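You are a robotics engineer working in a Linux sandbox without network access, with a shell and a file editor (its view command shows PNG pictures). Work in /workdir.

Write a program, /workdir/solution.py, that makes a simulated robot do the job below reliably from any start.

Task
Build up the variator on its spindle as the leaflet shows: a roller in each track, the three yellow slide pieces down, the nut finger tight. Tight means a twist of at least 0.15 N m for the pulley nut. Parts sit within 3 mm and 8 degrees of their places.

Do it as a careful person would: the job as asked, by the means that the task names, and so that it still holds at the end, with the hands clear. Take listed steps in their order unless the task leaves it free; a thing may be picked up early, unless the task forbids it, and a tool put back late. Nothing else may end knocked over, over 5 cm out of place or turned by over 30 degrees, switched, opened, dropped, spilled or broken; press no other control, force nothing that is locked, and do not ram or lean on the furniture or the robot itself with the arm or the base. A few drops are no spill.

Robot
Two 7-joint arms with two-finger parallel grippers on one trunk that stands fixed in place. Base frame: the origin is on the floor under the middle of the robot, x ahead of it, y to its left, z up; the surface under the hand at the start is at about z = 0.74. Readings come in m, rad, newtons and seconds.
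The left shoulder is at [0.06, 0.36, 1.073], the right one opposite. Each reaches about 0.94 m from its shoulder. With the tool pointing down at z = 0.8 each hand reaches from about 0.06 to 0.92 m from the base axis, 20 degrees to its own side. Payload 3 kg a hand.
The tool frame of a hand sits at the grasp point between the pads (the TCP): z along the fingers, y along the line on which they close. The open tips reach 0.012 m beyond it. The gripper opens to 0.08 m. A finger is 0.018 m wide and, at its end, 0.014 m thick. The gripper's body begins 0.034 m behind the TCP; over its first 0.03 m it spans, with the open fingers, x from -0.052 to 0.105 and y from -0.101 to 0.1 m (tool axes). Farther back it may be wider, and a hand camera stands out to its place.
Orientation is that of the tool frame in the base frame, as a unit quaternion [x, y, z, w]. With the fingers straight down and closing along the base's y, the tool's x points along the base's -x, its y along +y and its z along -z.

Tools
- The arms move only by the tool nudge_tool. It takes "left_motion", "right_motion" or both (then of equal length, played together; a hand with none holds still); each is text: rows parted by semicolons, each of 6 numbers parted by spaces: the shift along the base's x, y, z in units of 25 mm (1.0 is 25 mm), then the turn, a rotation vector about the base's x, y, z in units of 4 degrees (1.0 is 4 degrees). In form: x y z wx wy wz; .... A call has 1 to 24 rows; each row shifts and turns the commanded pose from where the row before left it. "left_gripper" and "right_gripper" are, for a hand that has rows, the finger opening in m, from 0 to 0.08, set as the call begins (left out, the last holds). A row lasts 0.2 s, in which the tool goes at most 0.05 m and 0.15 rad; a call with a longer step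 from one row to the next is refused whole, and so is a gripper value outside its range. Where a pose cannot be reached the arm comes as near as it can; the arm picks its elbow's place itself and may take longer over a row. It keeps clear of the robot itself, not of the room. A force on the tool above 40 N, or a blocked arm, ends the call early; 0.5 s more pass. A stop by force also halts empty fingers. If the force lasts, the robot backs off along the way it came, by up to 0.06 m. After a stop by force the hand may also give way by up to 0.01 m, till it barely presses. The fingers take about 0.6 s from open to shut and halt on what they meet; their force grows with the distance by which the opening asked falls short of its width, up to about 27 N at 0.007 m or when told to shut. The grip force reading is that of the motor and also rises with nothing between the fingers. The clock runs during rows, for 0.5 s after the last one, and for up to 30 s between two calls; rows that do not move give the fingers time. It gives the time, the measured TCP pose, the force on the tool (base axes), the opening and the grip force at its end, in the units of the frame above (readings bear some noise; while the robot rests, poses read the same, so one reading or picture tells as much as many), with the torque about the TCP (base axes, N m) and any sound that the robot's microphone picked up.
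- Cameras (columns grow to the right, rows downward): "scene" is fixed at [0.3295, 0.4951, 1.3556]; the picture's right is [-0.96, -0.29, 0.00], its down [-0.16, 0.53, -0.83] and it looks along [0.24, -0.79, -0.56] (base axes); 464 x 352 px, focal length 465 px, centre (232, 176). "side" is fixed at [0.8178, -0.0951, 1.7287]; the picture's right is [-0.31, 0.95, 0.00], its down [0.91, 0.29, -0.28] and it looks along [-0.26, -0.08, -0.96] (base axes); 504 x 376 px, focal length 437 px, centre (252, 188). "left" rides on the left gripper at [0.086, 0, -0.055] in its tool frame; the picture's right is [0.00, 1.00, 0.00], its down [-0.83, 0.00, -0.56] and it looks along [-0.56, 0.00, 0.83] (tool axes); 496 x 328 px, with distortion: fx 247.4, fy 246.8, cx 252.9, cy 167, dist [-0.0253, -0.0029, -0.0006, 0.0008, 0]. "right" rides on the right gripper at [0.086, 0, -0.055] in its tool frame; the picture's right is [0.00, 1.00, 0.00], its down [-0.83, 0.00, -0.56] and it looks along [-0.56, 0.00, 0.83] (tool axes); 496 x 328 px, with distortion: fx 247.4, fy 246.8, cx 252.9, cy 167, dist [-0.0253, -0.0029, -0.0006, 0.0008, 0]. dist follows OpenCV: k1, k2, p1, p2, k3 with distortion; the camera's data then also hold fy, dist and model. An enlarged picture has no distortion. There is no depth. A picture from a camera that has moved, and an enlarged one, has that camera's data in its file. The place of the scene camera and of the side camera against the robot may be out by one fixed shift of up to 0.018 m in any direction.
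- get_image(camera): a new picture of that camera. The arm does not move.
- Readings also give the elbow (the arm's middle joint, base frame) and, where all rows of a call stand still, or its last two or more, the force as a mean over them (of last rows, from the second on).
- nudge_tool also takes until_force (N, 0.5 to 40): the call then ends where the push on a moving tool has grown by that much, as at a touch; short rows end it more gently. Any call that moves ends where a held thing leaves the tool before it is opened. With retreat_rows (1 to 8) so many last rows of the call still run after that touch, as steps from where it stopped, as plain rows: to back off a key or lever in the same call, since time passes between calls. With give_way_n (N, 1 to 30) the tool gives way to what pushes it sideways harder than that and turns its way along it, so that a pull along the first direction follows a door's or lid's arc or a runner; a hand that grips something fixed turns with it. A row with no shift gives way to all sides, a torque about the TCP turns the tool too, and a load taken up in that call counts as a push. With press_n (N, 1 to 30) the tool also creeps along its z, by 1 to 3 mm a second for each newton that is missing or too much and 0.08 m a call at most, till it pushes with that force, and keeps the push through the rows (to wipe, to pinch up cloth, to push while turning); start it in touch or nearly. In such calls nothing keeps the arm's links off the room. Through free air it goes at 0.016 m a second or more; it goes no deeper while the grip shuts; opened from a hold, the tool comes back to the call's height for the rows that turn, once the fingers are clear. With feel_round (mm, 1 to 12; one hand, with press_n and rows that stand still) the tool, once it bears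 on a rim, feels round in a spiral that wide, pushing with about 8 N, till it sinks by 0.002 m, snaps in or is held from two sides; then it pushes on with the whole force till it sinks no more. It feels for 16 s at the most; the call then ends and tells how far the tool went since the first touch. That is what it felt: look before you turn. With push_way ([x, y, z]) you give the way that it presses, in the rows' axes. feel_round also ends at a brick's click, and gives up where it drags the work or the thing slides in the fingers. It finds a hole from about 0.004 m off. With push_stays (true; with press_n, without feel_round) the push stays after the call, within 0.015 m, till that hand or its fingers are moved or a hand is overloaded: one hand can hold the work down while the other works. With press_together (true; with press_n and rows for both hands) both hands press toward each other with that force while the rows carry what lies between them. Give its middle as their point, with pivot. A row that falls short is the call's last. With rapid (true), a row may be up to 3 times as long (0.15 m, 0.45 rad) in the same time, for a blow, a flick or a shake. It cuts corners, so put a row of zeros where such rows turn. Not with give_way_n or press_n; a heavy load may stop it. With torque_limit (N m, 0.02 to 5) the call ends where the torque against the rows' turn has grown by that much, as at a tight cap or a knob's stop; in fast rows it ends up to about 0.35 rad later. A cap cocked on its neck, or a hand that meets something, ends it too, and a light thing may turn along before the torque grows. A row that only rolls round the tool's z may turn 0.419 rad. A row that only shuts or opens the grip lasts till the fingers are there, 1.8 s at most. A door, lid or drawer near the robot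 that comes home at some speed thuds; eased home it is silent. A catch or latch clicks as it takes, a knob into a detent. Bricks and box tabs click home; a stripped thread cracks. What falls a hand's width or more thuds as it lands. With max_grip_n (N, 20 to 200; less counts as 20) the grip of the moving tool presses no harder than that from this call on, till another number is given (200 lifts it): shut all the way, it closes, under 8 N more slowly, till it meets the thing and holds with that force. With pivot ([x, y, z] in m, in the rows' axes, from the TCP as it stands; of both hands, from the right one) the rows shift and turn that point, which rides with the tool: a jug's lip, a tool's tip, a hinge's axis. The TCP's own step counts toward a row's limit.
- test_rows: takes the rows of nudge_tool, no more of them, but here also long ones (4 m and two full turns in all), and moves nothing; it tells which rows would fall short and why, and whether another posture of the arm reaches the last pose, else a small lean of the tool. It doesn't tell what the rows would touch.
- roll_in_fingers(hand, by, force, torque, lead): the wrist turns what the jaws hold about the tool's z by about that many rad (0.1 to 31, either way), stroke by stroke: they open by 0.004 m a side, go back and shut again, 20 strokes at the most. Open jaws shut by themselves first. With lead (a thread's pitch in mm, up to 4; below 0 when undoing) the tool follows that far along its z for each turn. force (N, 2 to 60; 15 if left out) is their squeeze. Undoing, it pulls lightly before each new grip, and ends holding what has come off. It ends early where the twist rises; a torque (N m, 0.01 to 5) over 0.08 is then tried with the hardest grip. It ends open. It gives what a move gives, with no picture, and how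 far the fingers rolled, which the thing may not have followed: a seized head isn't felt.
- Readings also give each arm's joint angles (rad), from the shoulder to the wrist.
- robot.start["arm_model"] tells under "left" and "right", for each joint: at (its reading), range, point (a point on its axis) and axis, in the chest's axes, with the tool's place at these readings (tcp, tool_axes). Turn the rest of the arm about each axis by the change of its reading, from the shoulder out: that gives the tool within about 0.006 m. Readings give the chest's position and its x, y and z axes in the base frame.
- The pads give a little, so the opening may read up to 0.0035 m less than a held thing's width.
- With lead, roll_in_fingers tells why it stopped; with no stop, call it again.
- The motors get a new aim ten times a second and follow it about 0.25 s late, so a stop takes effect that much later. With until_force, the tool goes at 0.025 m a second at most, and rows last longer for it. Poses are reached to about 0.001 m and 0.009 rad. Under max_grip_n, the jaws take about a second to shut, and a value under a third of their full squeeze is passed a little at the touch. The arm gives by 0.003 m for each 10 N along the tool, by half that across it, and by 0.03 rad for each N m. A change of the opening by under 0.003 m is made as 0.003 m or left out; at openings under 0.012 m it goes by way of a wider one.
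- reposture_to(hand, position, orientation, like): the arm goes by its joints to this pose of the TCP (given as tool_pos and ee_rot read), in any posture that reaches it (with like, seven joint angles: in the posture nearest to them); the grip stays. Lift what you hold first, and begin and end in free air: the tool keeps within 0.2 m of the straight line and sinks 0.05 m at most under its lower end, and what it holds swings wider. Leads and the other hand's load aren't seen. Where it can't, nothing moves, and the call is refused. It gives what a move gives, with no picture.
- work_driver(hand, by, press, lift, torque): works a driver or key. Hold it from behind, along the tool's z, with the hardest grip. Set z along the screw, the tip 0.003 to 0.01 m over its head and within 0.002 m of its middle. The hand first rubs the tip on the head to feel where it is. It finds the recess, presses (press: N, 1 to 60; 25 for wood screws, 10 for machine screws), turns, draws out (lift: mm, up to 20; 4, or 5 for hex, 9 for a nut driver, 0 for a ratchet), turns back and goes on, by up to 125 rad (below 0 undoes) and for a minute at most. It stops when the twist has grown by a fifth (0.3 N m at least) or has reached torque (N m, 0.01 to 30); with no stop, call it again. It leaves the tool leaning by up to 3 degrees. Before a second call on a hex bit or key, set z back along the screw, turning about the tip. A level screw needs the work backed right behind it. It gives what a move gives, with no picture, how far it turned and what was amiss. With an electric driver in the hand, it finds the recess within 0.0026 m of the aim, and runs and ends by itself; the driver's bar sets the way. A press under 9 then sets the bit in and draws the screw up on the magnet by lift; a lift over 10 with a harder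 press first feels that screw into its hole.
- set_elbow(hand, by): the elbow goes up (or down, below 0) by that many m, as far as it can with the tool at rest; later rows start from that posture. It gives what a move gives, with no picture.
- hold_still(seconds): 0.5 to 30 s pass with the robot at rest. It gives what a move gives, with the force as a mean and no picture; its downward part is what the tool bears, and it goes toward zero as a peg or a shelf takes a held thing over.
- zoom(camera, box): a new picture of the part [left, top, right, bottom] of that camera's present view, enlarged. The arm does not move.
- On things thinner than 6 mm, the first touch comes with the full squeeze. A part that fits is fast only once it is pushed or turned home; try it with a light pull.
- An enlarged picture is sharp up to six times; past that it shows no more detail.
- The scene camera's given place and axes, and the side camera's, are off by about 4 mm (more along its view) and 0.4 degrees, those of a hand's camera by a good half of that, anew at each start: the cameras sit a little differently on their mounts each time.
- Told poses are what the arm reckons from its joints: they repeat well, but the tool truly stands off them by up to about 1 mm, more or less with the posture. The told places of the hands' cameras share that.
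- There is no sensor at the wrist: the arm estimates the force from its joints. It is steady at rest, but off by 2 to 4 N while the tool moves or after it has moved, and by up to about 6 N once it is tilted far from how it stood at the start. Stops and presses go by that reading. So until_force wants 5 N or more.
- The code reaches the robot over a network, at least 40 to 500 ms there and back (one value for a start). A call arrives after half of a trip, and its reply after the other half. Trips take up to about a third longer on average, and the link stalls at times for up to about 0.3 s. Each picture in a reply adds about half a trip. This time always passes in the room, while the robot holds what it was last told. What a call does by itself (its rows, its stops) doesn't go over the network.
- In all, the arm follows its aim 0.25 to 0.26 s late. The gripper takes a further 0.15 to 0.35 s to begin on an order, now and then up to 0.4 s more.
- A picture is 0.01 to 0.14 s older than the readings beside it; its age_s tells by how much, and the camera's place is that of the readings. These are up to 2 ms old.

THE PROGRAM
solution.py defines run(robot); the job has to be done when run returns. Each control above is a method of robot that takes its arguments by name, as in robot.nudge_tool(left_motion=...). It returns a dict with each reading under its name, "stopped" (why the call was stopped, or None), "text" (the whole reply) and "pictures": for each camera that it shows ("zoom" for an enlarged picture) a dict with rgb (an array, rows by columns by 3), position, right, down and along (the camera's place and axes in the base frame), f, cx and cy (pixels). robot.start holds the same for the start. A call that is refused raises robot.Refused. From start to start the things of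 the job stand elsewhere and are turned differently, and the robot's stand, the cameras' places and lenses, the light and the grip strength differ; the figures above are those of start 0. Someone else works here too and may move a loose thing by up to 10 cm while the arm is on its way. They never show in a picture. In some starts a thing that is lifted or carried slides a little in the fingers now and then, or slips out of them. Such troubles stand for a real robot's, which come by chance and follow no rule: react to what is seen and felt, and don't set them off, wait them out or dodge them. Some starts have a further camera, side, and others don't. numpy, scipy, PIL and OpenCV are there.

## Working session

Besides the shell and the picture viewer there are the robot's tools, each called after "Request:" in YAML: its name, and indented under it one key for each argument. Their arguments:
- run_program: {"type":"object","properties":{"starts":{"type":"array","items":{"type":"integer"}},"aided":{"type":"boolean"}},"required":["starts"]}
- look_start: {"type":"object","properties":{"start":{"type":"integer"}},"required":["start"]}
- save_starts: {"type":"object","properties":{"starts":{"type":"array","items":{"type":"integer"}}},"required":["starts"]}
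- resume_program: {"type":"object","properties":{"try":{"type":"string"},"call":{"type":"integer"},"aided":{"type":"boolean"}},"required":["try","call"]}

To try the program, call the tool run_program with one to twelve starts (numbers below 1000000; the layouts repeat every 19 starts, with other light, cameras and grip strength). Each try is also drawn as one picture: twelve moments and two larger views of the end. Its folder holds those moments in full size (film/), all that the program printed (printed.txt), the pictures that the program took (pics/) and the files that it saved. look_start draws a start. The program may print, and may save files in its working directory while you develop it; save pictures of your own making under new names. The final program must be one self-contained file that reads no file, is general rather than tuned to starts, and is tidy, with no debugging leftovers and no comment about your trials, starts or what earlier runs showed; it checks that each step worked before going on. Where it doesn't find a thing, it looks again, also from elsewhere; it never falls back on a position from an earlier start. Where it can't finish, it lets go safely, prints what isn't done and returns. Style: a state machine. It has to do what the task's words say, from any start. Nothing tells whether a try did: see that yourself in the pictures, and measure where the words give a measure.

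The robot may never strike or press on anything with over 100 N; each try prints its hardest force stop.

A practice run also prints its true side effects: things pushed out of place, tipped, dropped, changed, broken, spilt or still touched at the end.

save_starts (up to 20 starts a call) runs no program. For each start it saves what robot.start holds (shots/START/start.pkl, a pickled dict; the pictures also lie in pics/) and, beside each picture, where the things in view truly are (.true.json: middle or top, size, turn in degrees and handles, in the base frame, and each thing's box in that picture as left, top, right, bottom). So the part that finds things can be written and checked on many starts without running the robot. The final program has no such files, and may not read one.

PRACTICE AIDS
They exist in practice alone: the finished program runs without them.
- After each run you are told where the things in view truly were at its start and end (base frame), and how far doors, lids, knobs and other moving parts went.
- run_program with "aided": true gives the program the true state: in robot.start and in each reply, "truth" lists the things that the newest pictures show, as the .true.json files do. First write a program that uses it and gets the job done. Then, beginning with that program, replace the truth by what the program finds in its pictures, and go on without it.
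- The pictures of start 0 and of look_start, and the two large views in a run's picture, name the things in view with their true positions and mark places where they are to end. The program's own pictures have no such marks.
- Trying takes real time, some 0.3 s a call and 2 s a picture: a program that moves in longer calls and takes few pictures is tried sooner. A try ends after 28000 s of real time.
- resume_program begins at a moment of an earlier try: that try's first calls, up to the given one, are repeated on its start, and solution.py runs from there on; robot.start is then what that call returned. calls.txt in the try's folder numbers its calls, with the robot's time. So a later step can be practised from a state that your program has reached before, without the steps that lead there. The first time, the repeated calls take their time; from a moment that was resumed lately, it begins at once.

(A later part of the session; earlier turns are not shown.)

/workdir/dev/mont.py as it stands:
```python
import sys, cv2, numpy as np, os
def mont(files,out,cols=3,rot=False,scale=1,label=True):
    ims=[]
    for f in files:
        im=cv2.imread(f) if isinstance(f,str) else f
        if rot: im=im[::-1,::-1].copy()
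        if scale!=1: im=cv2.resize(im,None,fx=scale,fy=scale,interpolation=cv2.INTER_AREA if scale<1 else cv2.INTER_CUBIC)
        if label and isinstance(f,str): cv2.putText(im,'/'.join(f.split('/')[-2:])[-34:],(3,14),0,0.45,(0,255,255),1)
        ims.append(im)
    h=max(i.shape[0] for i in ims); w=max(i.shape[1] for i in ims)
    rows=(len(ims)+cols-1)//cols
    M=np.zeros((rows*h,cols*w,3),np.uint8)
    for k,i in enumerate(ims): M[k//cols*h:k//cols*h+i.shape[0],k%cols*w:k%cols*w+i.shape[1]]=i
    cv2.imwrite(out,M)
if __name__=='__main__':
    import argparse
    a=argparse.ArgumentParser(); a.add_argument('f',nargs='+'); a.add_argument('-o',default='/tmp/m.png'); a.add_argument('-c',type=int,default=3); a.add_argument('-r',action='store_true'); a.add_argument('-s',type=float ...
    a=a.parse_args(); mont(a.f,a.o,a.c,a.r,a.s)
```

```bash
cd /workdir/runs/004_start0; cut -c1-330 printed.txt | head -64; python3 ../../dev/mont.py -r -c 4 L3.png L2.png L1.png L0.png f8.png f4.png f2.png f0.png fz4.png fz2.png fz0.png top_86_0.png -o /tmp/m.png
```

```text
cal t 7.2 p [ 0.6403 -0.1874  0.8594] rv [ 0.11  0.11 -0.11] F [ 0.4  1.1 -1.4] T [-0.15, 0.03, 0.01] gap 0.08 gf 0.1 stop None {}
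[0.12, 0.475, 0.173, 2.009, -0.122, 0.67, 0.372] [2.269, -4.538]
cal t 10.6 p [ 0.6402 -0.1873  0.8601] rv [-0.24  0.12 60.1 ] F [-1.7  1.  -1.5] T [-0.2, -0.2, 0.02] gap 0.08 gf 0.2 stop None {}
[-0.054, 0.496, 0.353, 2.004, -0.267, 0.688, -0.583] [3.316, -3.491]
cal t 14.0 p [ 0.6404 -0.1877  0.8601] rv [  0.42  -0.   119.9 ] F [0.6 1.2 0.8] T [-0.23, -0.05, -0.1] gap 0.08 gf 0.0 stop None {}
[-0.234, 0.541, 0.539, 1.991, -0.407, 0.719, -1.539] [4.363, -2.443]
cal t 21.4 p [ 0.6406 -0.1876  0.8607] rv [  0.12   0.   -60.1 ] F [-1.2  1.2 -1.7] T [-0.23, -0.12, -0.12] gap 0.08 gf 0.0 stop None {}
[0.326, 0.464, -0.038, 2.011, 0.031, 0.665, 1.318] [1.222, -5.585]
cal t 24.9 p [ 0.6392 -0.1863  0.8595] rv [  -0.28    0.28 -120.  ] F [-0.9  0.8 -1. ] T [-0.04, 0.05, -0.09] gap 0.08 gf 0.1 stop None {}
[0.881, 0.565, -0.613, 1.99, 0.48, 0.737, 2.072] [0.175, -6.283]
cal t 30.8 p [ 0.6401 -0.1874  0.9301] rv [ 0.34  0.   -0.11] F [-0.9  1.7 -0.5] T [-0.2, -0.16, 0.01] gap 0.08 gf 0.0 stop None {}
[0.562, 0.354, -0.288, 1.993, 0.141, 0.812, 0.195] [2.269, -4.014]
cal t 34.2 p [ 0.6396 -0.187   0.9303] rv [-0.36 -0.12 60.26] F [-0.9  1.4  0.5] T [-0.09, -0.16, -0.07] gap 0.08 gf 0.1 stop None {}
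[0.45, 0.342, -0.168, 1.998, 0.072, 0.805, -0.808] [3.316, -2.967]
cal t 37.6 p [ 0.6397 -0.1876  0.9301] rv [ -0.    -0.14 120.  ] F [-1.5  0.9  0.6] T [-0.07, -0.27, -0.04] gap 0.08 gf 0.2 stop None {}
[0.29, 0.339, -0.002, 1.998, 0.002, 0.803, -1.808] [4.363, -1.92]
cal t 45.1 p [ 0.6398 -0.1877  0.9302] rv [ -0.12   0.12 -60.1 ] F [-0.1  1.3  0.5] T [-0.26, 0.01, 0.01] gap 0.08 gf 0.0 stop None {}
[0.716, 0.375, -0.45, 1.991, 0.22, 0.824, 1.192] [1.222, -5.061]
cal t 48.5 p [ 0.6403 -0.1858  0.9305] rv [   0.    0. -120.] F [-2.1  1.9 -2.2] T [-0.11, -0.14, 0.08] gap 0.08 gf 0.0 stop None {}
[1.084, 0.501, -0.853, 1.972, 0.487, 0.885, 2.066] [0.175, -6.109]
grip t 54.3 p [ 0.5991 -0.1995  0.9492] rv [ 0.34 -0.23  0.  ] F [-1.7  2.   1.2] T [-0.21, -0.09, 0.11] gap 0.08 gf 0.0 stop None {}
grip t 56.0 p [ 0.5991 -0.1995  0.9492] rv [ 0.34 -0.23  0.  ] F [-1.7  1.8  1.1] T [-0.21, -0.08, 0.12] gap 0.04 gf 0.0 stop None {}
grip t 58.0 p [ 0.5991 -0.1995  0.9492] rv [ 0.34 -0.23  0.  ] F [-1.6  1.9  1.2] T [-0.2, -0.09, 0.1] gap 0.0201 gf 0.0 stop None {}
grip t 60.0 p [ 0.5991 -0.1995  0.9492] rv [ 0.34 -0.23  0.  ] F [-1.5  1.7  1. ] T [-0.19, -0.09, 0.12] gap 0.0 gf 21.1 stop None {}
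small moves
0.0002 [0. 0. 0.] [ 0.5991 -0.1995  0.9492] [ 0.34 -0.23  0.  ] 63.1
0.0002 [0. 0. 0.] [ 0.5991 -0.1995  0.9492] [ 0.34 -0.23  0.  ] 64.0
0.0002 [1.1 0.5 0. ] [ 0.6002 -0.199   0.9492] [ 0.34 -0.23  0.  ] 64.9
0.0005 [-0.1 -0.1 -0.1] [ 0.6001 -0.1991  0.9491] [ 0.34 -0.23  0.  ] 65.8
0.0005 [0.7 1.4 0. ] [ 0.6008 -0.1977  0.9491] [ 0.34 -0.23  0.  ] 66.7
-0.0005 [-0.3 -1.1  0.1] [ 0.6005 -0.1988  0.9492] [ 0.34 -0.23  0.  ] 67.6
-0.0005 [-1.  -1.1 -0.2] [ 0.5995 -0.1999  0.949 ] [ 0.34 -0.23  0.  ] 68.5
0.001 [1.5 1.4 0.1] [ 0.601  -0.1985  0.9491] [ 0.34 -0.23  0.  ] 69.5
-0.001 [-1.3 -0.3 -0.4] [ 0.5997 -0.1988  0.9487] [ 0.34 -0.23  0.  ] 70.4
0.002 [1.9 1.5 0.2] [ 0.6016 -0.1973  0.9489] [ 0.34 -0.23  0.  ] 71.3
-0.002 [-1.8 -1.5 -0.1] [ 0.5998 -0.1988  0.9488] [ 0.34 -0.23  0.  ] 72.2
0 [-0.1 -0.2  0.1] [ 0.5997 -0.199   0.9489] [ 0.34 -0.23  0.  ] 73.1
0 [ 0.   0.  -0.1] [ 0.5997 -0.199   0.9488] [ 0.34 -0.23  0.  ] 74.1
spindle t 76.8 p [ 0.5029 -0.1871  0.8984] rv [  0.12 -27.54   0.  ] F [ 0.4  2.2 -0.3] T [-0.26, -0.07, -0.1] gap 0.08 gf 0.0 stop None {}
spindle t 81.2 p [ 0.5149 -0.2161  0.9323] rv [  2.78 -27.72  14.5 ] F [-0.7  0.  -1. ] T [-0.07, -0.14, 0.0] gap 0.08 gf 0.0 stop stopped in row 4 (right hand): the arm was blocked (forearm on something outside); the commanded pose is now the measured one {'the right forearm leant on something, up to 50 N': '', 'hardest press o
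spindle t 86.1 p [ 0.5357 -0.1361  0.9142] rv [ -6.41 -27.38 -23.42] F [ 1.2  0.2 -0.4] T [-0.07, -0.03, -0.05] gap 0.08 gf 0.0 stop None {'right hand out of reach, approached as far as the arm can': 'row 6 (row 6: the arm would meet the other arm; short by 0.007 m and 0.052 rad)', 'hardest press of base, trunk or arm so far': '
sheave t 89.7 p [ 0.5573 -0.3422  0.8784] rv [  0.35 -27.54  -0.23] F [ 1.   0.5 -3.2] T [-0.13, -0.13, -0.09] gap 0.08 gf 0.1 stop None {'hardest press of base, trunk or arm so far': '48 N', 'stops so far': 2}
sheave t 93.9 p [ 0.5902 -0.4228  0.8814] rv [  8.74 -26.7   39.7 ] F [-1.3  2.8 -0.2] T [-0.34, -0.2, -0.25] gap 0.08 gf 0.0 stop stopped in row 6 (right hand): the force on the tool passed its limit at 68 N (the readings are from after the stop); the commanded pose is now the measured one {'hardest press of base, trunk or arm 
sheave t 98.8 p [ 0.602  -0.2404  0.8783] rv [-11.68 -26.45 -47.07] F [ 1.8 -0.6 -1.6] T [0.02, -0.03, 0.03] gap 0.08 gf 0.0 stop None {'hardest press of base, trunk or arm so far': '48 N', 'stops so far': '3, the hardest at 68 N'}
plate t 103.4 p [ 0.4771 -0.3342  0.9055] rv [ -5.47 -28.42 -20.62] F [0.6 2.2 0. ] T [-0.27, -0.01, -0.11] gap 0.08 gf 0.0 stop stopped in row 6 (right hand): the arm was blocked (forearm on something outside); the commanded pose is now the measured one {'the right forearm leant on something, up to 39 N': '', 'hardest press of 
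plate t 107.9 p [ 0.455  -0.3819  0.8964] rv [ -0.93 -28.38   0.23] F [ 0.8 -1.3 -0.3] T [0.07, 0.06, 0.06] gap 0.08 gf 0.1 stop stopped in row 5 (right hand): the arm was blocked (forearm on something outside); the commanded pose is now the measured one {'the right forearm leant on something, up to 34 N': '', 'hardest press of 
plate t 111.1 p [ 0.4285 -0.3302  0.878 ] rv [ -9.06 -26.81 -35.4 ] F [ 0.2  0.2 -1.1] T [-0.05, -0.06, 0.14] gap 0.08 gf 0.1 stop None {'right hand out of reach, approached as far as the arm can': 'row 6 (row 6: joint 7 at its end (1 is at the shoulder); short by 0.009 m and 0.087 rad)', 'hardest press of base, trunk or arm so 
nut t 115.6 p [ 0.4122 -0.2228  0.8658] rv [  0.   -27.77   0.23] F [ 0.3  0.5 -1.4] T [-0.11, -0.07, -0.1] gap 0.08 gf 0.1 stop None {'hardest press of base, trunk or arm so far': '57 N', 'stops so far': '8, the hardest at 68 N'}
nut t 119.1 p [ 0.4163 -0.2321  0.8815] rv [  0.46 -27.66   5.44] F [ 0.6  0.7 -0.3] T [-0.15, 0.02, 0.01] gap 0.08 gf 0.0 stop stopped in row 3 (right hand): the arm was blocked (forearm on something outside); the commanded pose is now the measured one {'the right forearm leant on something, up to 38 N': '', 'hardest press of b
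nut t 123.5 p [ 0.4488 -0.142   0.8697] rv [ -9.54 -26.5  -36.98] F [ 0.5  0.7 -2.4] T [-0.18, -0.17, -0.01] gap 0.08 gf 0.0 stop None {'right hand out of reach, approached as far as the arm can': 'row 7 (row 7: the arm would meet the other arm; short by 0.008 m and 0.07 rad)', 'hardest press of base, trunk or arm so far': '57 N
slide t 126.7 p [ 0.424  -0.0836  0.8662] rv [  0.12 -27.66   0.23] F [0.  0.5 0.2] T [-0.03, -0.13, -0.17] gap 0.08 gf 0.0 stop None {'hardest press of base, trunk or arm so far': '57 N', 'stops so far': '11, the hardest at 68 N'}
slide t 130.1 p [ 0.426  -0.0868  0.9458] rv [  0.35 -27.65   1.97] F [ 0.7  1.  -1.7] T [-0.2, -0.05, -0.11] gap 0.08 gf 0.1 stop stopped in row 2 (right hand): the arm was blocked (forearm on something outside); the commanded pose is now the measured one {'the right forearm leant on something, up to 36 N': '', 'hardest press o
slide t 132.3 p [ 0.4315 -0.076   0.9403] rv [ -1.16 -27.67  -3.47] F [ 0.3  0.  -1.1] T [0.07, 0.02, 0.02] gap 0.08 gf 0.0 stop None {'right hand out of reach, approached as far as the arm can': 'row 1 (row 1: the arm would meet the other arm; short by 0.004 m and 0.017 rad)', 'the right forearm leant on something, up to 38 N':
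```

View /tmp/m.png

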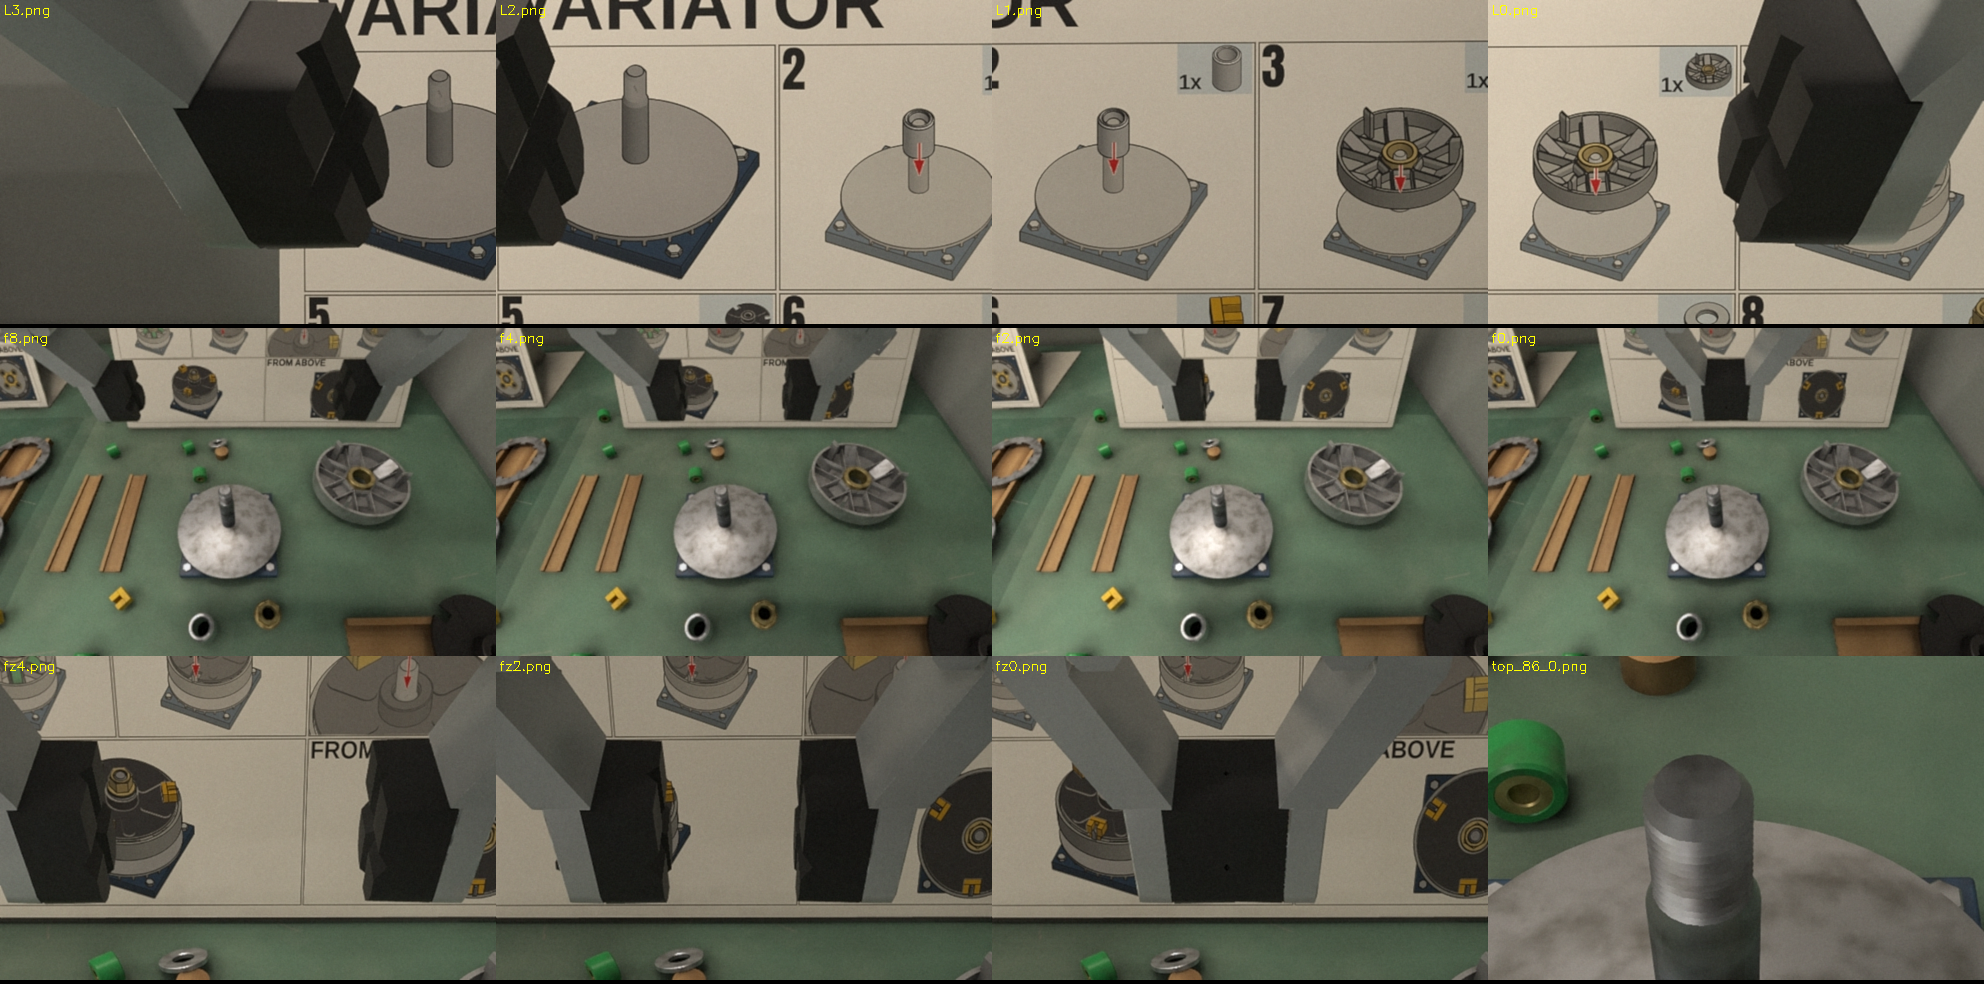

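View /workdir/runs/004_start0/film.png

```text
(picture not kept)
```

```bash
cd /workdir/runs/004_start0; python3 ../../dev/mont.py -r -c 4 spindle0.png sheave0.png sheave-48.png plate0.png nut0.png slide0.png slide42.png slide-48.png -o /tmp/m.png;  python3 ../../dev/mont.py -c 4 cal_86_0.png cal_86_60.png cal_86_-120.png cal_93_0.png top_86_60.png top_86_120.png top_93_0.png top_93_-60.png -o /tmp/m1.png
```

```text
(no output)
```

View /tmp/m.png

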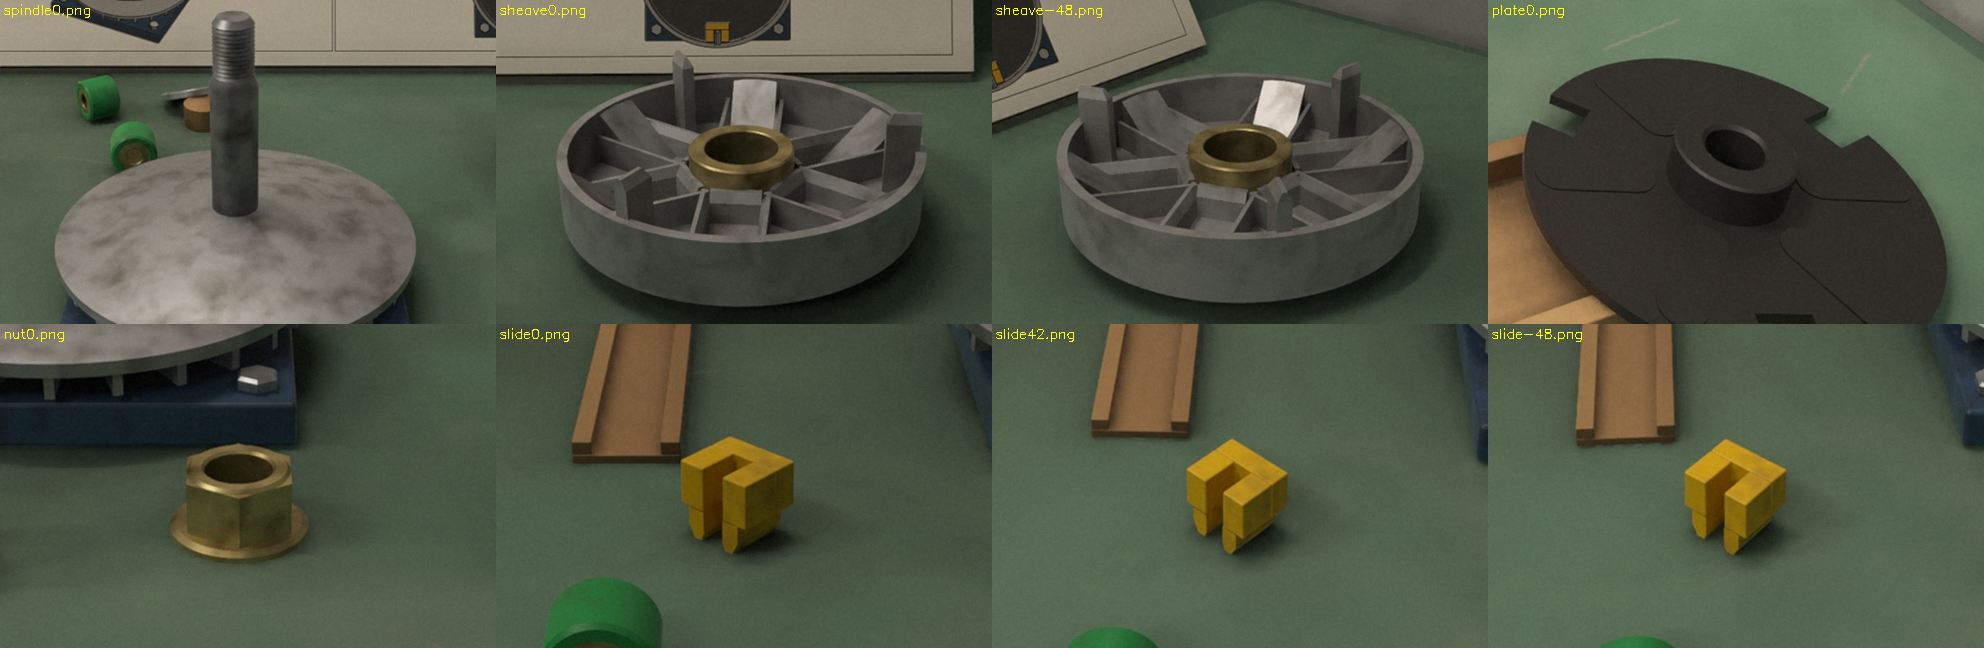

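View /tmp/m1.png

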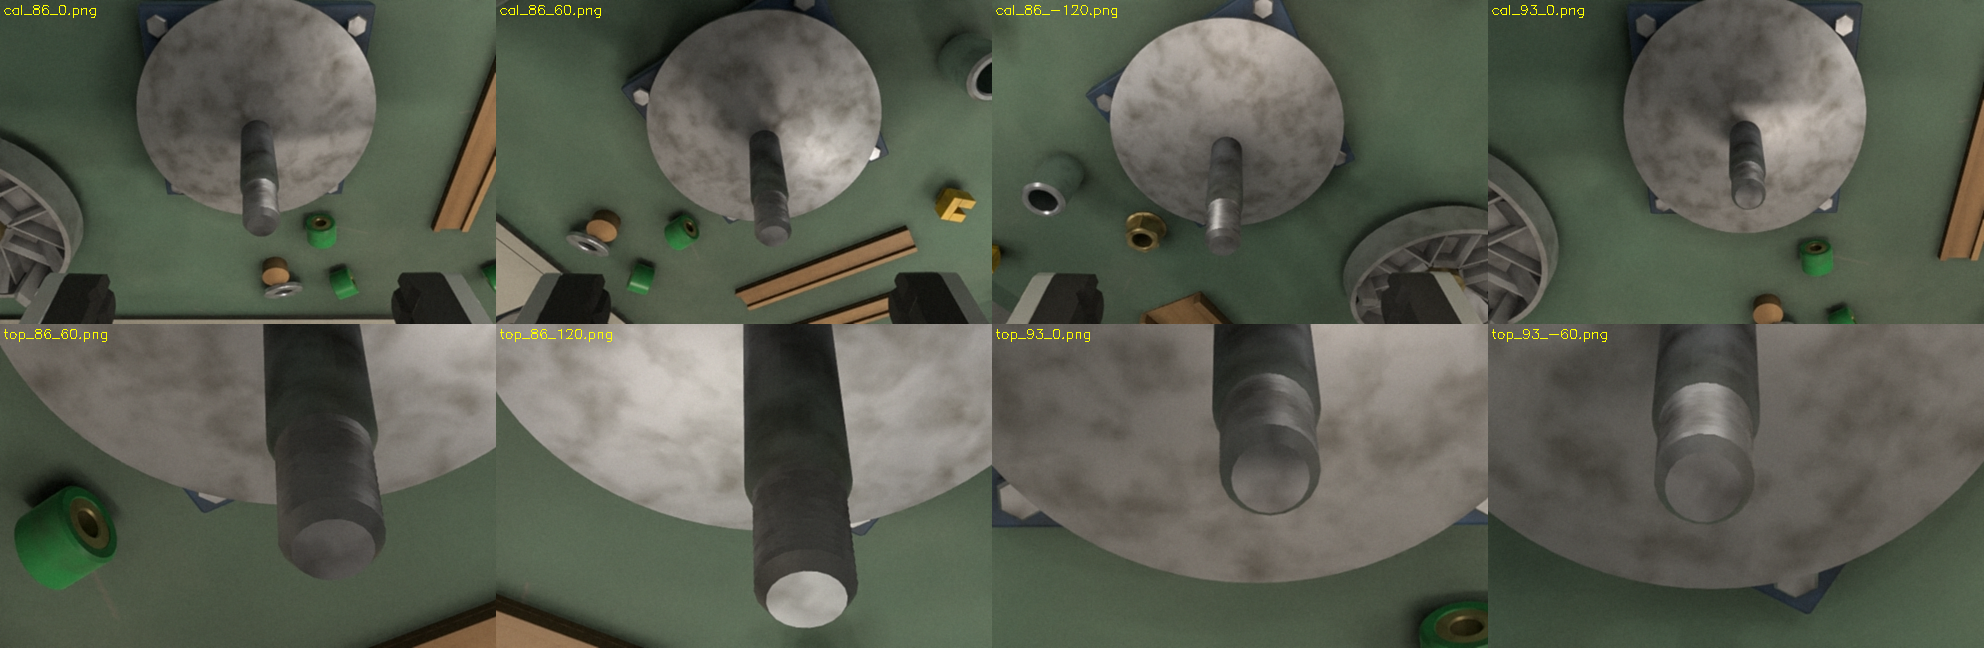

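```bash
cd /workdir/dev; cat > /tmp/a.py <<'E'
import pickle, numpy as np
from scipy.spatial.transform import Rotation as R
np.set_printoptions(precision=4,suppress=True,linewidth=200)
for s in range(19):
    d=pickle.load(open(f'/workdir/shots/{s}/start.pkl','rb'))
    p=d['pictures']['right']; Q=R.from_quat(d['right_ee_rot']).inv()
    im=p['rgb'].astype(float)
    print(s,Q.apply(np.array(p['position'])-d['right_tool_pos']),Q.apply(p['right']),Q.apply(p['along']),p['rgb'].shape,p['f'],p['cx'],p['cy'],p.get('dist'),p.get('model'), im.mean((0,1)).round())
E
python3 /tmp/a.py
cat > vis.py <<'E'
import cv2
import numpy as np
from scipy.spatial.transform import Rotation

MM = 0.001


def unit(v):
    v = np.asarray(v, float)
    return v / np.maximum(np.linalg.norm(v, axis=-1, keepdims=True), 1e-12)


def pose(position=(0, 0, 0), turn=(0, 0, 0)):
    """A 4 x 4 pose from a position and a rotation vector."""
    T = np.eye(4)
    T[:3, :3] = Rotation.from_rotvec(turn).as_matrix()
    T[:3, 3] = position
    return T


def upright(x, y, z, yaw=0.0):
    return pose((x, y, z), (0, 0, yaw))


def inverse(T):
    return np.linalg.inv(T)


def carry(T, points):
    return np.asarray(points) @ T[:3, :3].T + T[:3, 3]


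def stepped(T, step):
    """T shifted by step[:3] and turned about its own origin by step[3:], in the outer axes."""
    moved = pose(T[:3, 3] + step[:3], step[3:])
    moved[:3, :3] = moved[:3, :3] @ T[:3, :3]
    return moved


def ring(radius, z, count=48, phase=0.0):
    a = phase + np.arange(count) * 2 * np.pi / count
    return np.c_[radius * np.cos(a), radius * np.sin(a), np.full(count, float(z))]


def lathe(profile, count=48):
    return np.array([ring(r, z, count) for r, z in profile])


def capped(rings):
    rings = np.array(rings, float)
    ends = [np.broadcast_to(r.mean(0), r.shape)[None] for r in (rings[0], rings[-1])]
    return np.concatenate([ends[0], rings, ends[1]])


def rectangle(x0, x1, y0, y1, z):
    return [(x0, y0, z), (x1, y0, z), (x1, y1, z), (x0, y1, z)]


def block(x0, x1, y0, y1, z0, z1):
    return capped([rectangle(x0, x1, y0, y1, z0), rectangle(x0, x1, y0, y1, z1)])


def spun(solid, degrees):
    return carry(upright(0, 0, 0, np.radians(degrees)), solid)


class Shape:
    """A body made of lofts (stacks of rings, in mm), with the edges that a camera can see of it."""

    def __init__(self, solids, spacing=0.8, counts=None):
        ends, normals, triangles = [], [], []
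        for solid in solids:
            a = np.asarray(solid, float) * MM
            b = np.roll(a, -1, 1)
            n = unit(np.cross(b[1:] - a[:-1], a[1:] - b[:-1]))
            ends += [np.stack([a[1:-1], b[1:-1]], 2), np.stack([a[:-1], a[1:]], 2)]
            normals += [np.stack([n[:-1], n[1:]], 2), np.stack([np.roll(n, 1, 1), n], 2)]
            triangles += [np.stack([a[:-1], b[:-1], b[1:]], 2), np.stack([a[:-1], b[1:], a[1:]], 2)]
        ends = np.concatenate([e.reshape(-1, 2, 3) for e in ends])
        normals = np.concatenate([n.reshape(-1, 2, 3) for n in normals])
        triangles = np.concatenate([t.reshape(-1, 3, 3) for t in triangles])
        area = np.linalg.norm(np.cross(triangles[:, 1] - triangles[:, 0], triangles[:, 2] - triangles[:, 0]), axis=1)
        self.triangles = triangles[area > 1e-11]
        self.corners = np.unique(self.triangles.reshape(-1, 3).round(6), axis=0)
        run = ends[:, 1] - ends[:, 0]
        length = np.linalg.norm(run, axis=1)
        bend = np.sum(normals[:, 0] * normals[:, 1], axis=1)
        if counts is None:
            real = (length > 1e-5) & (bend < 0.9999) & (np.linalg.norm(normals, axis=2).min(1) > 0.5)
            counts = np.where(real, np.maximum(1, np.round(length / (spacing * MM))), 0).astype(int)
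        self.counts = counts
        edge = np.repeat(np.arange(len(ends)), counts)
        share = (np.arange(len(edge)) - np.repeat(np.cumsum(counts) - counts, counts) + 0.5) / counts[edge]
        self.points = ends[edge, 0] + run[edge] * share[:, None]
        self.tangents = unit(run[edge])
        self.normals = normals[edge]
        self.crease = bend[edge] < 0.9

    def edges(self, T, eye, screens=()):
        """Indices of the edge points in sight from eye, and which of them lie on an outline."""
        local = carry(inverse(T), eye)
        facing = np.einsum('ijk,ik->ij', self.normals, self.points - local)
        outline = facing[:, 0] * facing[:, 1] < 0
        index = np.flatnonzero(outline | self.crease)
        index = index[self.depth(local, self.points[index] - local) > 0.997]
        for shape, place in screens:
            to_screen = inverse(place)
            start = carry(to_screen, eye)
            index = index[shape.depth(start, carry(to_screen @ T, self.points[index]) - start) > 0.997]
        return index, outline[index]

    def depth(self, eye, rays):
        """How far along each ray, in its own lengths, the body is first met."""
        a, b, c = (self.triangles - eye).transpose(1, 0, 2)
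        sides = [np.cross(a, b), np.cross(b, c), np.cross(c, a)]
        volume = np.sum(a * sides[1], axis=1)
        u, v, w = [rays.astype(np.float32) @ (s * np.sign(volume)[:, None]).T.astype(np.float32) for s in sides]
        ray, face = np.nonzero((u > 0) & (v > 0) & (w > 0))
        depth = np.full(len(rays), np.inf)
        np.minimum.at(depth, ray, np.abs(volume[face]) / (u[ray, face] + v[ray, face] + w[ray, face]))
        return depth


class View:
    """A picture with the pose of its camera."""

    def __init__(self, picture, mount_error=np.eye(4)):
        self.rgb = np.asarray(picture['rgb'])
        self.height, self.width = self.rgb.shape[:2]
        self.told = np.eye(4)
        axes = np.array([picture['right'], picture['down'], picture['along']], float).T
        self.told[:3, :3] = Rotation.from_matrix(axes).as_matrix()
        self.told[:3, 3] = picture['position']
        self.focal = np.array([picture['f'], picture.get('fy', picture['f'])], float)
        self.centre = np.array([picture['cx'], picture['cy']], float) - 0.5
        self.dist = np.array(picture.get('dist', np.zeros(5)), float)
        self.smooth = cv2.GaussianBlur(np.sqrt(self.rgb.astype(np.float32) + 4) * 16, (0, 0), 0.9)
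        self.correct(mount_error)

    def correct(self, mount_error):
        self.T = self.told @ mount_error
        self.eye = self.T[:3, 3]

    def project(self, points):
        p = (np.asarray(points, float) - self.eye) @ self.T[:3, :3]
        z = np.maximum(p[..., 2], 1e-3)
        x, y = p[..., 0] / z, p[..., 1] / z
        if self.dist.any():
            k1, k2, p1, p2, k3 = self.dist[:5]
            r2 = np.minimum(x * x + y * y, 2.5)
            gain = 1 + r2 * (k1 + r2 * (k2 + r2 * k3))
            x, y = x * gain + 2 * p1 * x * y + p2 * (r2 + 2 * x * x), y * gain + 2 * p2 * x * y + p1 * (r2 + 2 * y * y)
        return np.stack([x, y], -1) * self.focal + self.centre

    def rays(self, pixels):
        xy = (np.asarray(pixels, float).reshape(-1, 2) - self.centre) / self.focal
        if self.dist.any():
            xy = cv2.undistortPoints(xy[:, None], np.eye(3), self.dist)[:, 0]
        return np.c_[xy, np.ones(len(xy))] @ self.T[:3, :3].T

    def on_level(self, pixels, z):
        rays = self.rays(pixels)
        return self.eye + rays * ((z - self.eye[2]) / rays[:, 2])[:, None]

    def inside(self, pixels, margin=2):
        return np.all((pixels >= margin) & (pixels <= np.array([self.width, self.height]) - 1 - margin), axis=-1)

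    def sample(self, image, pixels):
        grid = np.asarray(pixels, np.float32)
        return cv2.remap(image, grid[..., 0], grid[..., 1], cv2.INTER_LINEAR, borderMode=cv2.BORDER_REPLICATE)

    def find_edges(self, points, tangents, reach):
        """For each model point: its pixel, the edge's normal, the offset to the picture's edge and that edge's strength."""
        pixels = self.project(points)
        along = unit(self.project(points + 1e-4 * tangents) - pixels)
        normal = np.c_[-along[:, 1], along[:, 0]]
        steps = np.arange(-reach - 1.5, reach + 1.6, 0.5)
        line = pixels[:, None] + steps[None, :, None] * normal[:, None]
        profile = sum(self.sample(self.smooth, line + k * along[:, None]) for k in (-2, -1, 0, 1, 2)) / 5
        slope = np.linalg.norm(profile[:, 2:] - profile[:, :-2], axis=2)
        left, mid, right = slope[:, :-2], slope[:, 1:-1], slope[:, 2:]
        offsets = steps[2:-2]
        merit = np.where((mid >= left) & (mid > right), mid, 0)
        best = np.argmax(np.sqrt(merit) * np.exp(-0.5 * (offsets / reach) ** 2), axis=1)
        pick = np.arange(len(best)), best
        fine = 0.25 * (left[pick] - right[pick]) / np.minimum(left[pick] - 2 * mid[pick] + right[pick], -1e-6)
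        return pixels, normal, offsets[best] + np.clip(fine, -0.5, 0.5), merit[pick] * self.inside(pixels)
E
cat > off.py <<'E'
import pickle,sys
from vis import *
from mont import mont
np.set_printoptions(precision=3,suppress=True,linewidth=200)
def load(f,E=np.eye(4)):
    p=pickle.load(open(f,'rb')); v=View(p,E); v.p=p; v.name=f; return v
def draw(v,items,scale=2,screens=(),crop=None,gain=1.0):
    im=cv2.resize(np.clip(v.rgb[:,:,::-1]*gain,0,255).astype(np.uint8),None,fx=scale,fy=scale,interpolation=cv2.INTER_CUBIC)
    for sh,T in items:
        i,o=sh.edges(T,v.eye,screens)
        for (x,y),k in zip((v.project(carry(T,sh.points[i]))+0.5)*scale-0.5,o):
            if abs(x)<5000 and abs(y)<5000: cv2.circle(im,(int(round(x)),int(round(y))),1 if scale>2 else 0,(0,0,255) if k else (255,255,0),-1)
    return im
def fitgen(build,x0,views,free,reaches=(10,6,4,3,2,2),prior=None,verbose=True,screens=lambda v:()):
    """build(x,counts)->(Shape,[T per view],[camera pose per view])"""
    x=dict(x0)
    for reach in reaches:
        sh,Ts,Cs=build(x,None); M=[]
        for v,T,C in zip(views,Ts,Cs):
            v.T=C; v.eye=C[:3,3]
            i,o=sh.edges(T,v.eye,screens(v))
            px,n,d,s=v.find_edges(carry(T,sh.points[i]),sh.tangents[i]@T[:3,:3].T,reach)
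            M.append((i,px+n*d[:,None],n,np.clip((s-1.0)/6,0,1)))
        def res(x):
            s2,Ts,Cs=build(x,sh.counts); out=[]
            for v,T,C,(i,t,n,w) in zip(views,Ts,Cs,M):
                v.T=C; v.eye=C[:3,3]
                out.append(np.sum((v.project(carry(T,s2.points[i]))-t)*n,1))
            return np.concatenate(out)
        w0=np.concatenate([m[3] for m in M]); r=res(x)
        J=np.array([(res({**x,k:x[k]+0.01})-r)/0.01 for k in free]).T
        dx=np.zeros(len(free))
        for it in range(8):
            w=w0/(1+((r+J@dx)/(reach/4))**2)
            dx=-np.linalg.solve(J.T@(J*w[:,None])+np.eye(len(free))*0.5,J.T@(w*r))
        for k,d in zip(free,dx): x[k]+=d
    r=res(x)
    if verbose:
        print({k:round(float(x[k]),2) for k in free}); k=0; o=[]
        for m in M:
            n=len(m[0]); rr=r[k:k+n][m[3]>0.3]; k+=n; o.append(round(float(np.median(abs(rr))),2) if len(rr) else None)
        print('median res',o)
    return x
E
cat > m1.py <<'E'
from off import *
import glob
V=[load(f) for f in sorted(glob.glob('../runs/004_start0/cal_*.pkl'))]
def fixture(x):
    return [lathe([(0,x['zd']-3),(x['R'],x['zd']-3),(x['R'],x['zd']),(x['rs'],x['zc']),(x['rs'],x['zs']),(x['rt'],x['zs']+x['cs']),(x['rt'],x['zt']-x['ct']),(x['rt']-x['cr'],x['zt']),(0,x['zt'])],96),block(-x['b'],x['b'],-x['b'],x['b'],0,x['hb'])]
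def build(x,c):
    E=pose(np.array([x['ex'],x['ey'],x['ez']])*MM,np.radians([x['ea'],x['eb'],x['ec']]))
    return Shape(fixture(x),2,c),[upright(x['x']*MM,x['y']*MM,0.74,np.radians(x['yaw']))]*len(V),[v.told@E for v in V]
x=dict(x=639.,y=-184.,yaw=0.,ex=0.,ey=0.,ez=0.,ea=0.,eb=0.,ec=0.,zd=20.,R=55.,rs=7.,zc=30.,zs=70.,rt=6.,cs=2,zt=88.,ct=2.,cr=1.5,b=50.,hb=10.)
if __name__=='__main__':
    x=fitgen(build,x,V,['x','y','zd','ex','ey'],reaches=(16,12,8,6))
    x=fitgen(build,x,V,['x','y','zd','ex','ey','ez','ea','eb','zt','b','zc','zs'],reaches=(8,6,4,3))
    sh,Ts,_=build(x,None)
    mont([draw(v,[(sh,Ts[0])]) for v in V[:3]+[load('../runs/004_start0/spindle0.pkl',inverse(V[0].told)@V[0].T)]],'/tmp/m.png',2)
E
time python3 m1.py
```

```text
0 [ 0.0859 -0.0002 -0.0553] [-0.0005  1.     -0.0028] [-0.5619  0.002   0.8272] (328, 496, 3) 247.4 252.9 167.0 [-0.0253 -0.0029 -0.0006  0.0008  0.    ] radial [109. 111.  94.]
1 [ 0.0854  0.0002 -0.0554] [0.0017 1.     0.0001] [-0.5625  0.0008  0.8268] (328, 496, 3) 247.4 252.9 167.0 [-0.0253 -0.0029 -0.0006  0.0008  0.    ] radial [101. 106.  96.]
2 [ 0.0852 -0.0003 -0.0551] [-0.0007  1.     -0.0003] [-0.5629 -0.0001  0.8266] (328, 496, 3) 247.4 252.9 167.0 [-0.0253 -0.0029 -0.0006  0.0008  0.    ] radial [ 95. 100.  84.]
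3 [ 0.0859  0.0001 -0.0552] [0.0015 1.     0.0001] [-0.5626  0.0007  0.8267] (328, 496, 3) 247.4 252.9 167.0 [-0.0253 -0.0029 -0.0006  0.0008  0.    ] radial [107. 111.  95.]
4 [ 0.0858  0.0002 -0.0554] [-0.0003  1.     -0.0021] [-0.5608  0.0016  0.8279] (328, 496, 3) 247.4 252.9 167.0 [-0.0253 -0.0029 -0.0006  0.0008  0.    ] radial [103. 107.  96.]
5 [ 0.0857 -0.0002 -0.0549] [ 0.0006  1.     -0.0006] [-0.5625  0.0008  0.8268] (328, 496, 3) 247.4 252.9 167.0 [-0.0253 -0.0029 -0.0006  0.0008  0.    ] radial [121. 132. 120.]
6 [ 0.0856 -0.0004 -0.055 ] [-0.0005  1.     -0.0002] [-0.5625 -0.0001  0.8268] (328, 496, 3) 247.4 252.9 167.0 [-0.0253 -0.0029 -0.0006  0.0008  0.    ] radial [81. 95. 94.]
7 [ 0.0857 -0.0002 -0.0548] [0.0002 1.     0.0007] [-0.5633 -0.0004  0.8263] (328, 496, 3) 247.4 252.9 167.0 [-0.0253 -0.0029 -0.0006  0.0008  0.    ] radial [112. 121. 108.]
8 [ 0.0861 -0.0001 -0.0554] [-0.0009  1.     -0.0006] [-0.5629  0.      0.8266] (328, 496, 3) 247.4 252.9 167.0 [-0.0253 -0.0029 -0.0006  0.0008  0.    ] radial [87. 92. 85.]
9 [ 0.0858  0.0001 -0.0551] [-0.0002  1.     -0.0001] [-0.562   0.0001  0.8271] (328, 496, 3) 247.4 252.9 167.0 [-0.0253 -0.0029 -0.0006  0.0008  0.    ] radial [108. 118. 107.]
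10 [ 0.0853 -0.0003 -0.055 ] [-0.0011  1.     -0.0002] [-0.563  -0.0004  0.8264] (328, 496, 3) 247.4 252.9 167.0 [-0.0253 -0.0029 -0.0006  0.0008  0.    ] radial [88. 97. 88.]
11 [ 0.0857 -0.0001 -0.0552] [ 0.001   1.     -0.0002] [-0.561   0.0007  0.8278] (328, 496, 3) 247.4 252.9 167.0 [-0.0253 -0.0029 -0.0006  0.0008  0.    ] radial [ 89. 100.  93.]
12 [ 0.0853 -0.0001 -0.055 ] [0.002  1.     0.0006] [-0.5624  0.0007  0.8268] (328, 496, 3) 247.4 252.9 167.0 [-0.0253 -0.0029 -0.0006  0.0008  0.    ] radial [130. 139. 127.]
13 [ 0.0856  0.     -0.0551] [-0.0008  1.      0.0013] [-0.564  -0.0015  0.8259] (328, 496, 3) 247.4 252.9 167.0 [-0.0253 -0.0029 -0.0006  0.0008  0.    ] radial [83. 87. 79.]
14 [ 0.0859  0.0001 -0.055 ] [-0.0002  1.      0.0015] [-0.5623 -0.0014  0.827 ] (328, 496, 3) 247.4 252.9 167.0 [-0.0253 -0.0029 -0.0006  0.0008  0.    ] radial [115. 126. 115.]
15 [ 0.0851  0.0005 -0.0551] [ 0.0003  1.     -0.0007] [-0.5622  0.0008  0.827 ] (328, 496, 3) 247.4 252.9 167.0 [-0.0253 -0.0029 -0.0006  0.0008  0.    ] radial [ 94. 104.  92.]
16 [ 0.0857 -0.0005 -0.0552] [ 0.001   1.     -0.0006] [-0.5638  0.0011  0.826 ] (328, 496, 3) 247.4 252.9 167.0 [-0.0253 -0.0029 -0.0006  0.0008  0.    ] radial [105. 110. 101.]
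17 [ 0.0854 -0.0001 -0.0553] [ 0.0004  1.     -0.0003] [-0.5622  0.0005  0.8271] (328, 496, 3) 247.4 252.9 167.0 [-0.0253 -0.0029 -0.0006  0.0008  0.    ] radial [86. 95. 87.]
18 [ 0.0856 -0.0002 -0.0551] [0.0015 1.     0.0006] [-0.5623  0.0003  0.8269] (328, 496, 3) 247.4 252.9 167.0 [-0.0253 -0.0029 -0.0006  0.0008  0.    ] radial [117. 116.  99.]
{'x': 632.58, 'y': -184.43, 'zd': 21.96, 'ex': -1.48, 'ey': 1.29}
median res [0.98, 1.06, 1.07, 1.25, 1.15, 1.34, 1.02, 0.8, 1.0, 0.94]
{'x': 632.64, 'y': -184.46, 'zd': 22.9, 'ex': -2.07, 'ey': 1.67, 'ez': 0.4, 'ea': -0.07, 'eb': 0.19, 'zt': 91.69, 'b': 49.25, 'zc': 32.12, 'zs': 72.41}
median res [0.37, 0.25, 0.26, 0.46, 0.36, 0.68, 0.23, 0.37, 0.41, 0.42]
real	0m1.825s
user	0m2.991s
sys	0m0.479s
```

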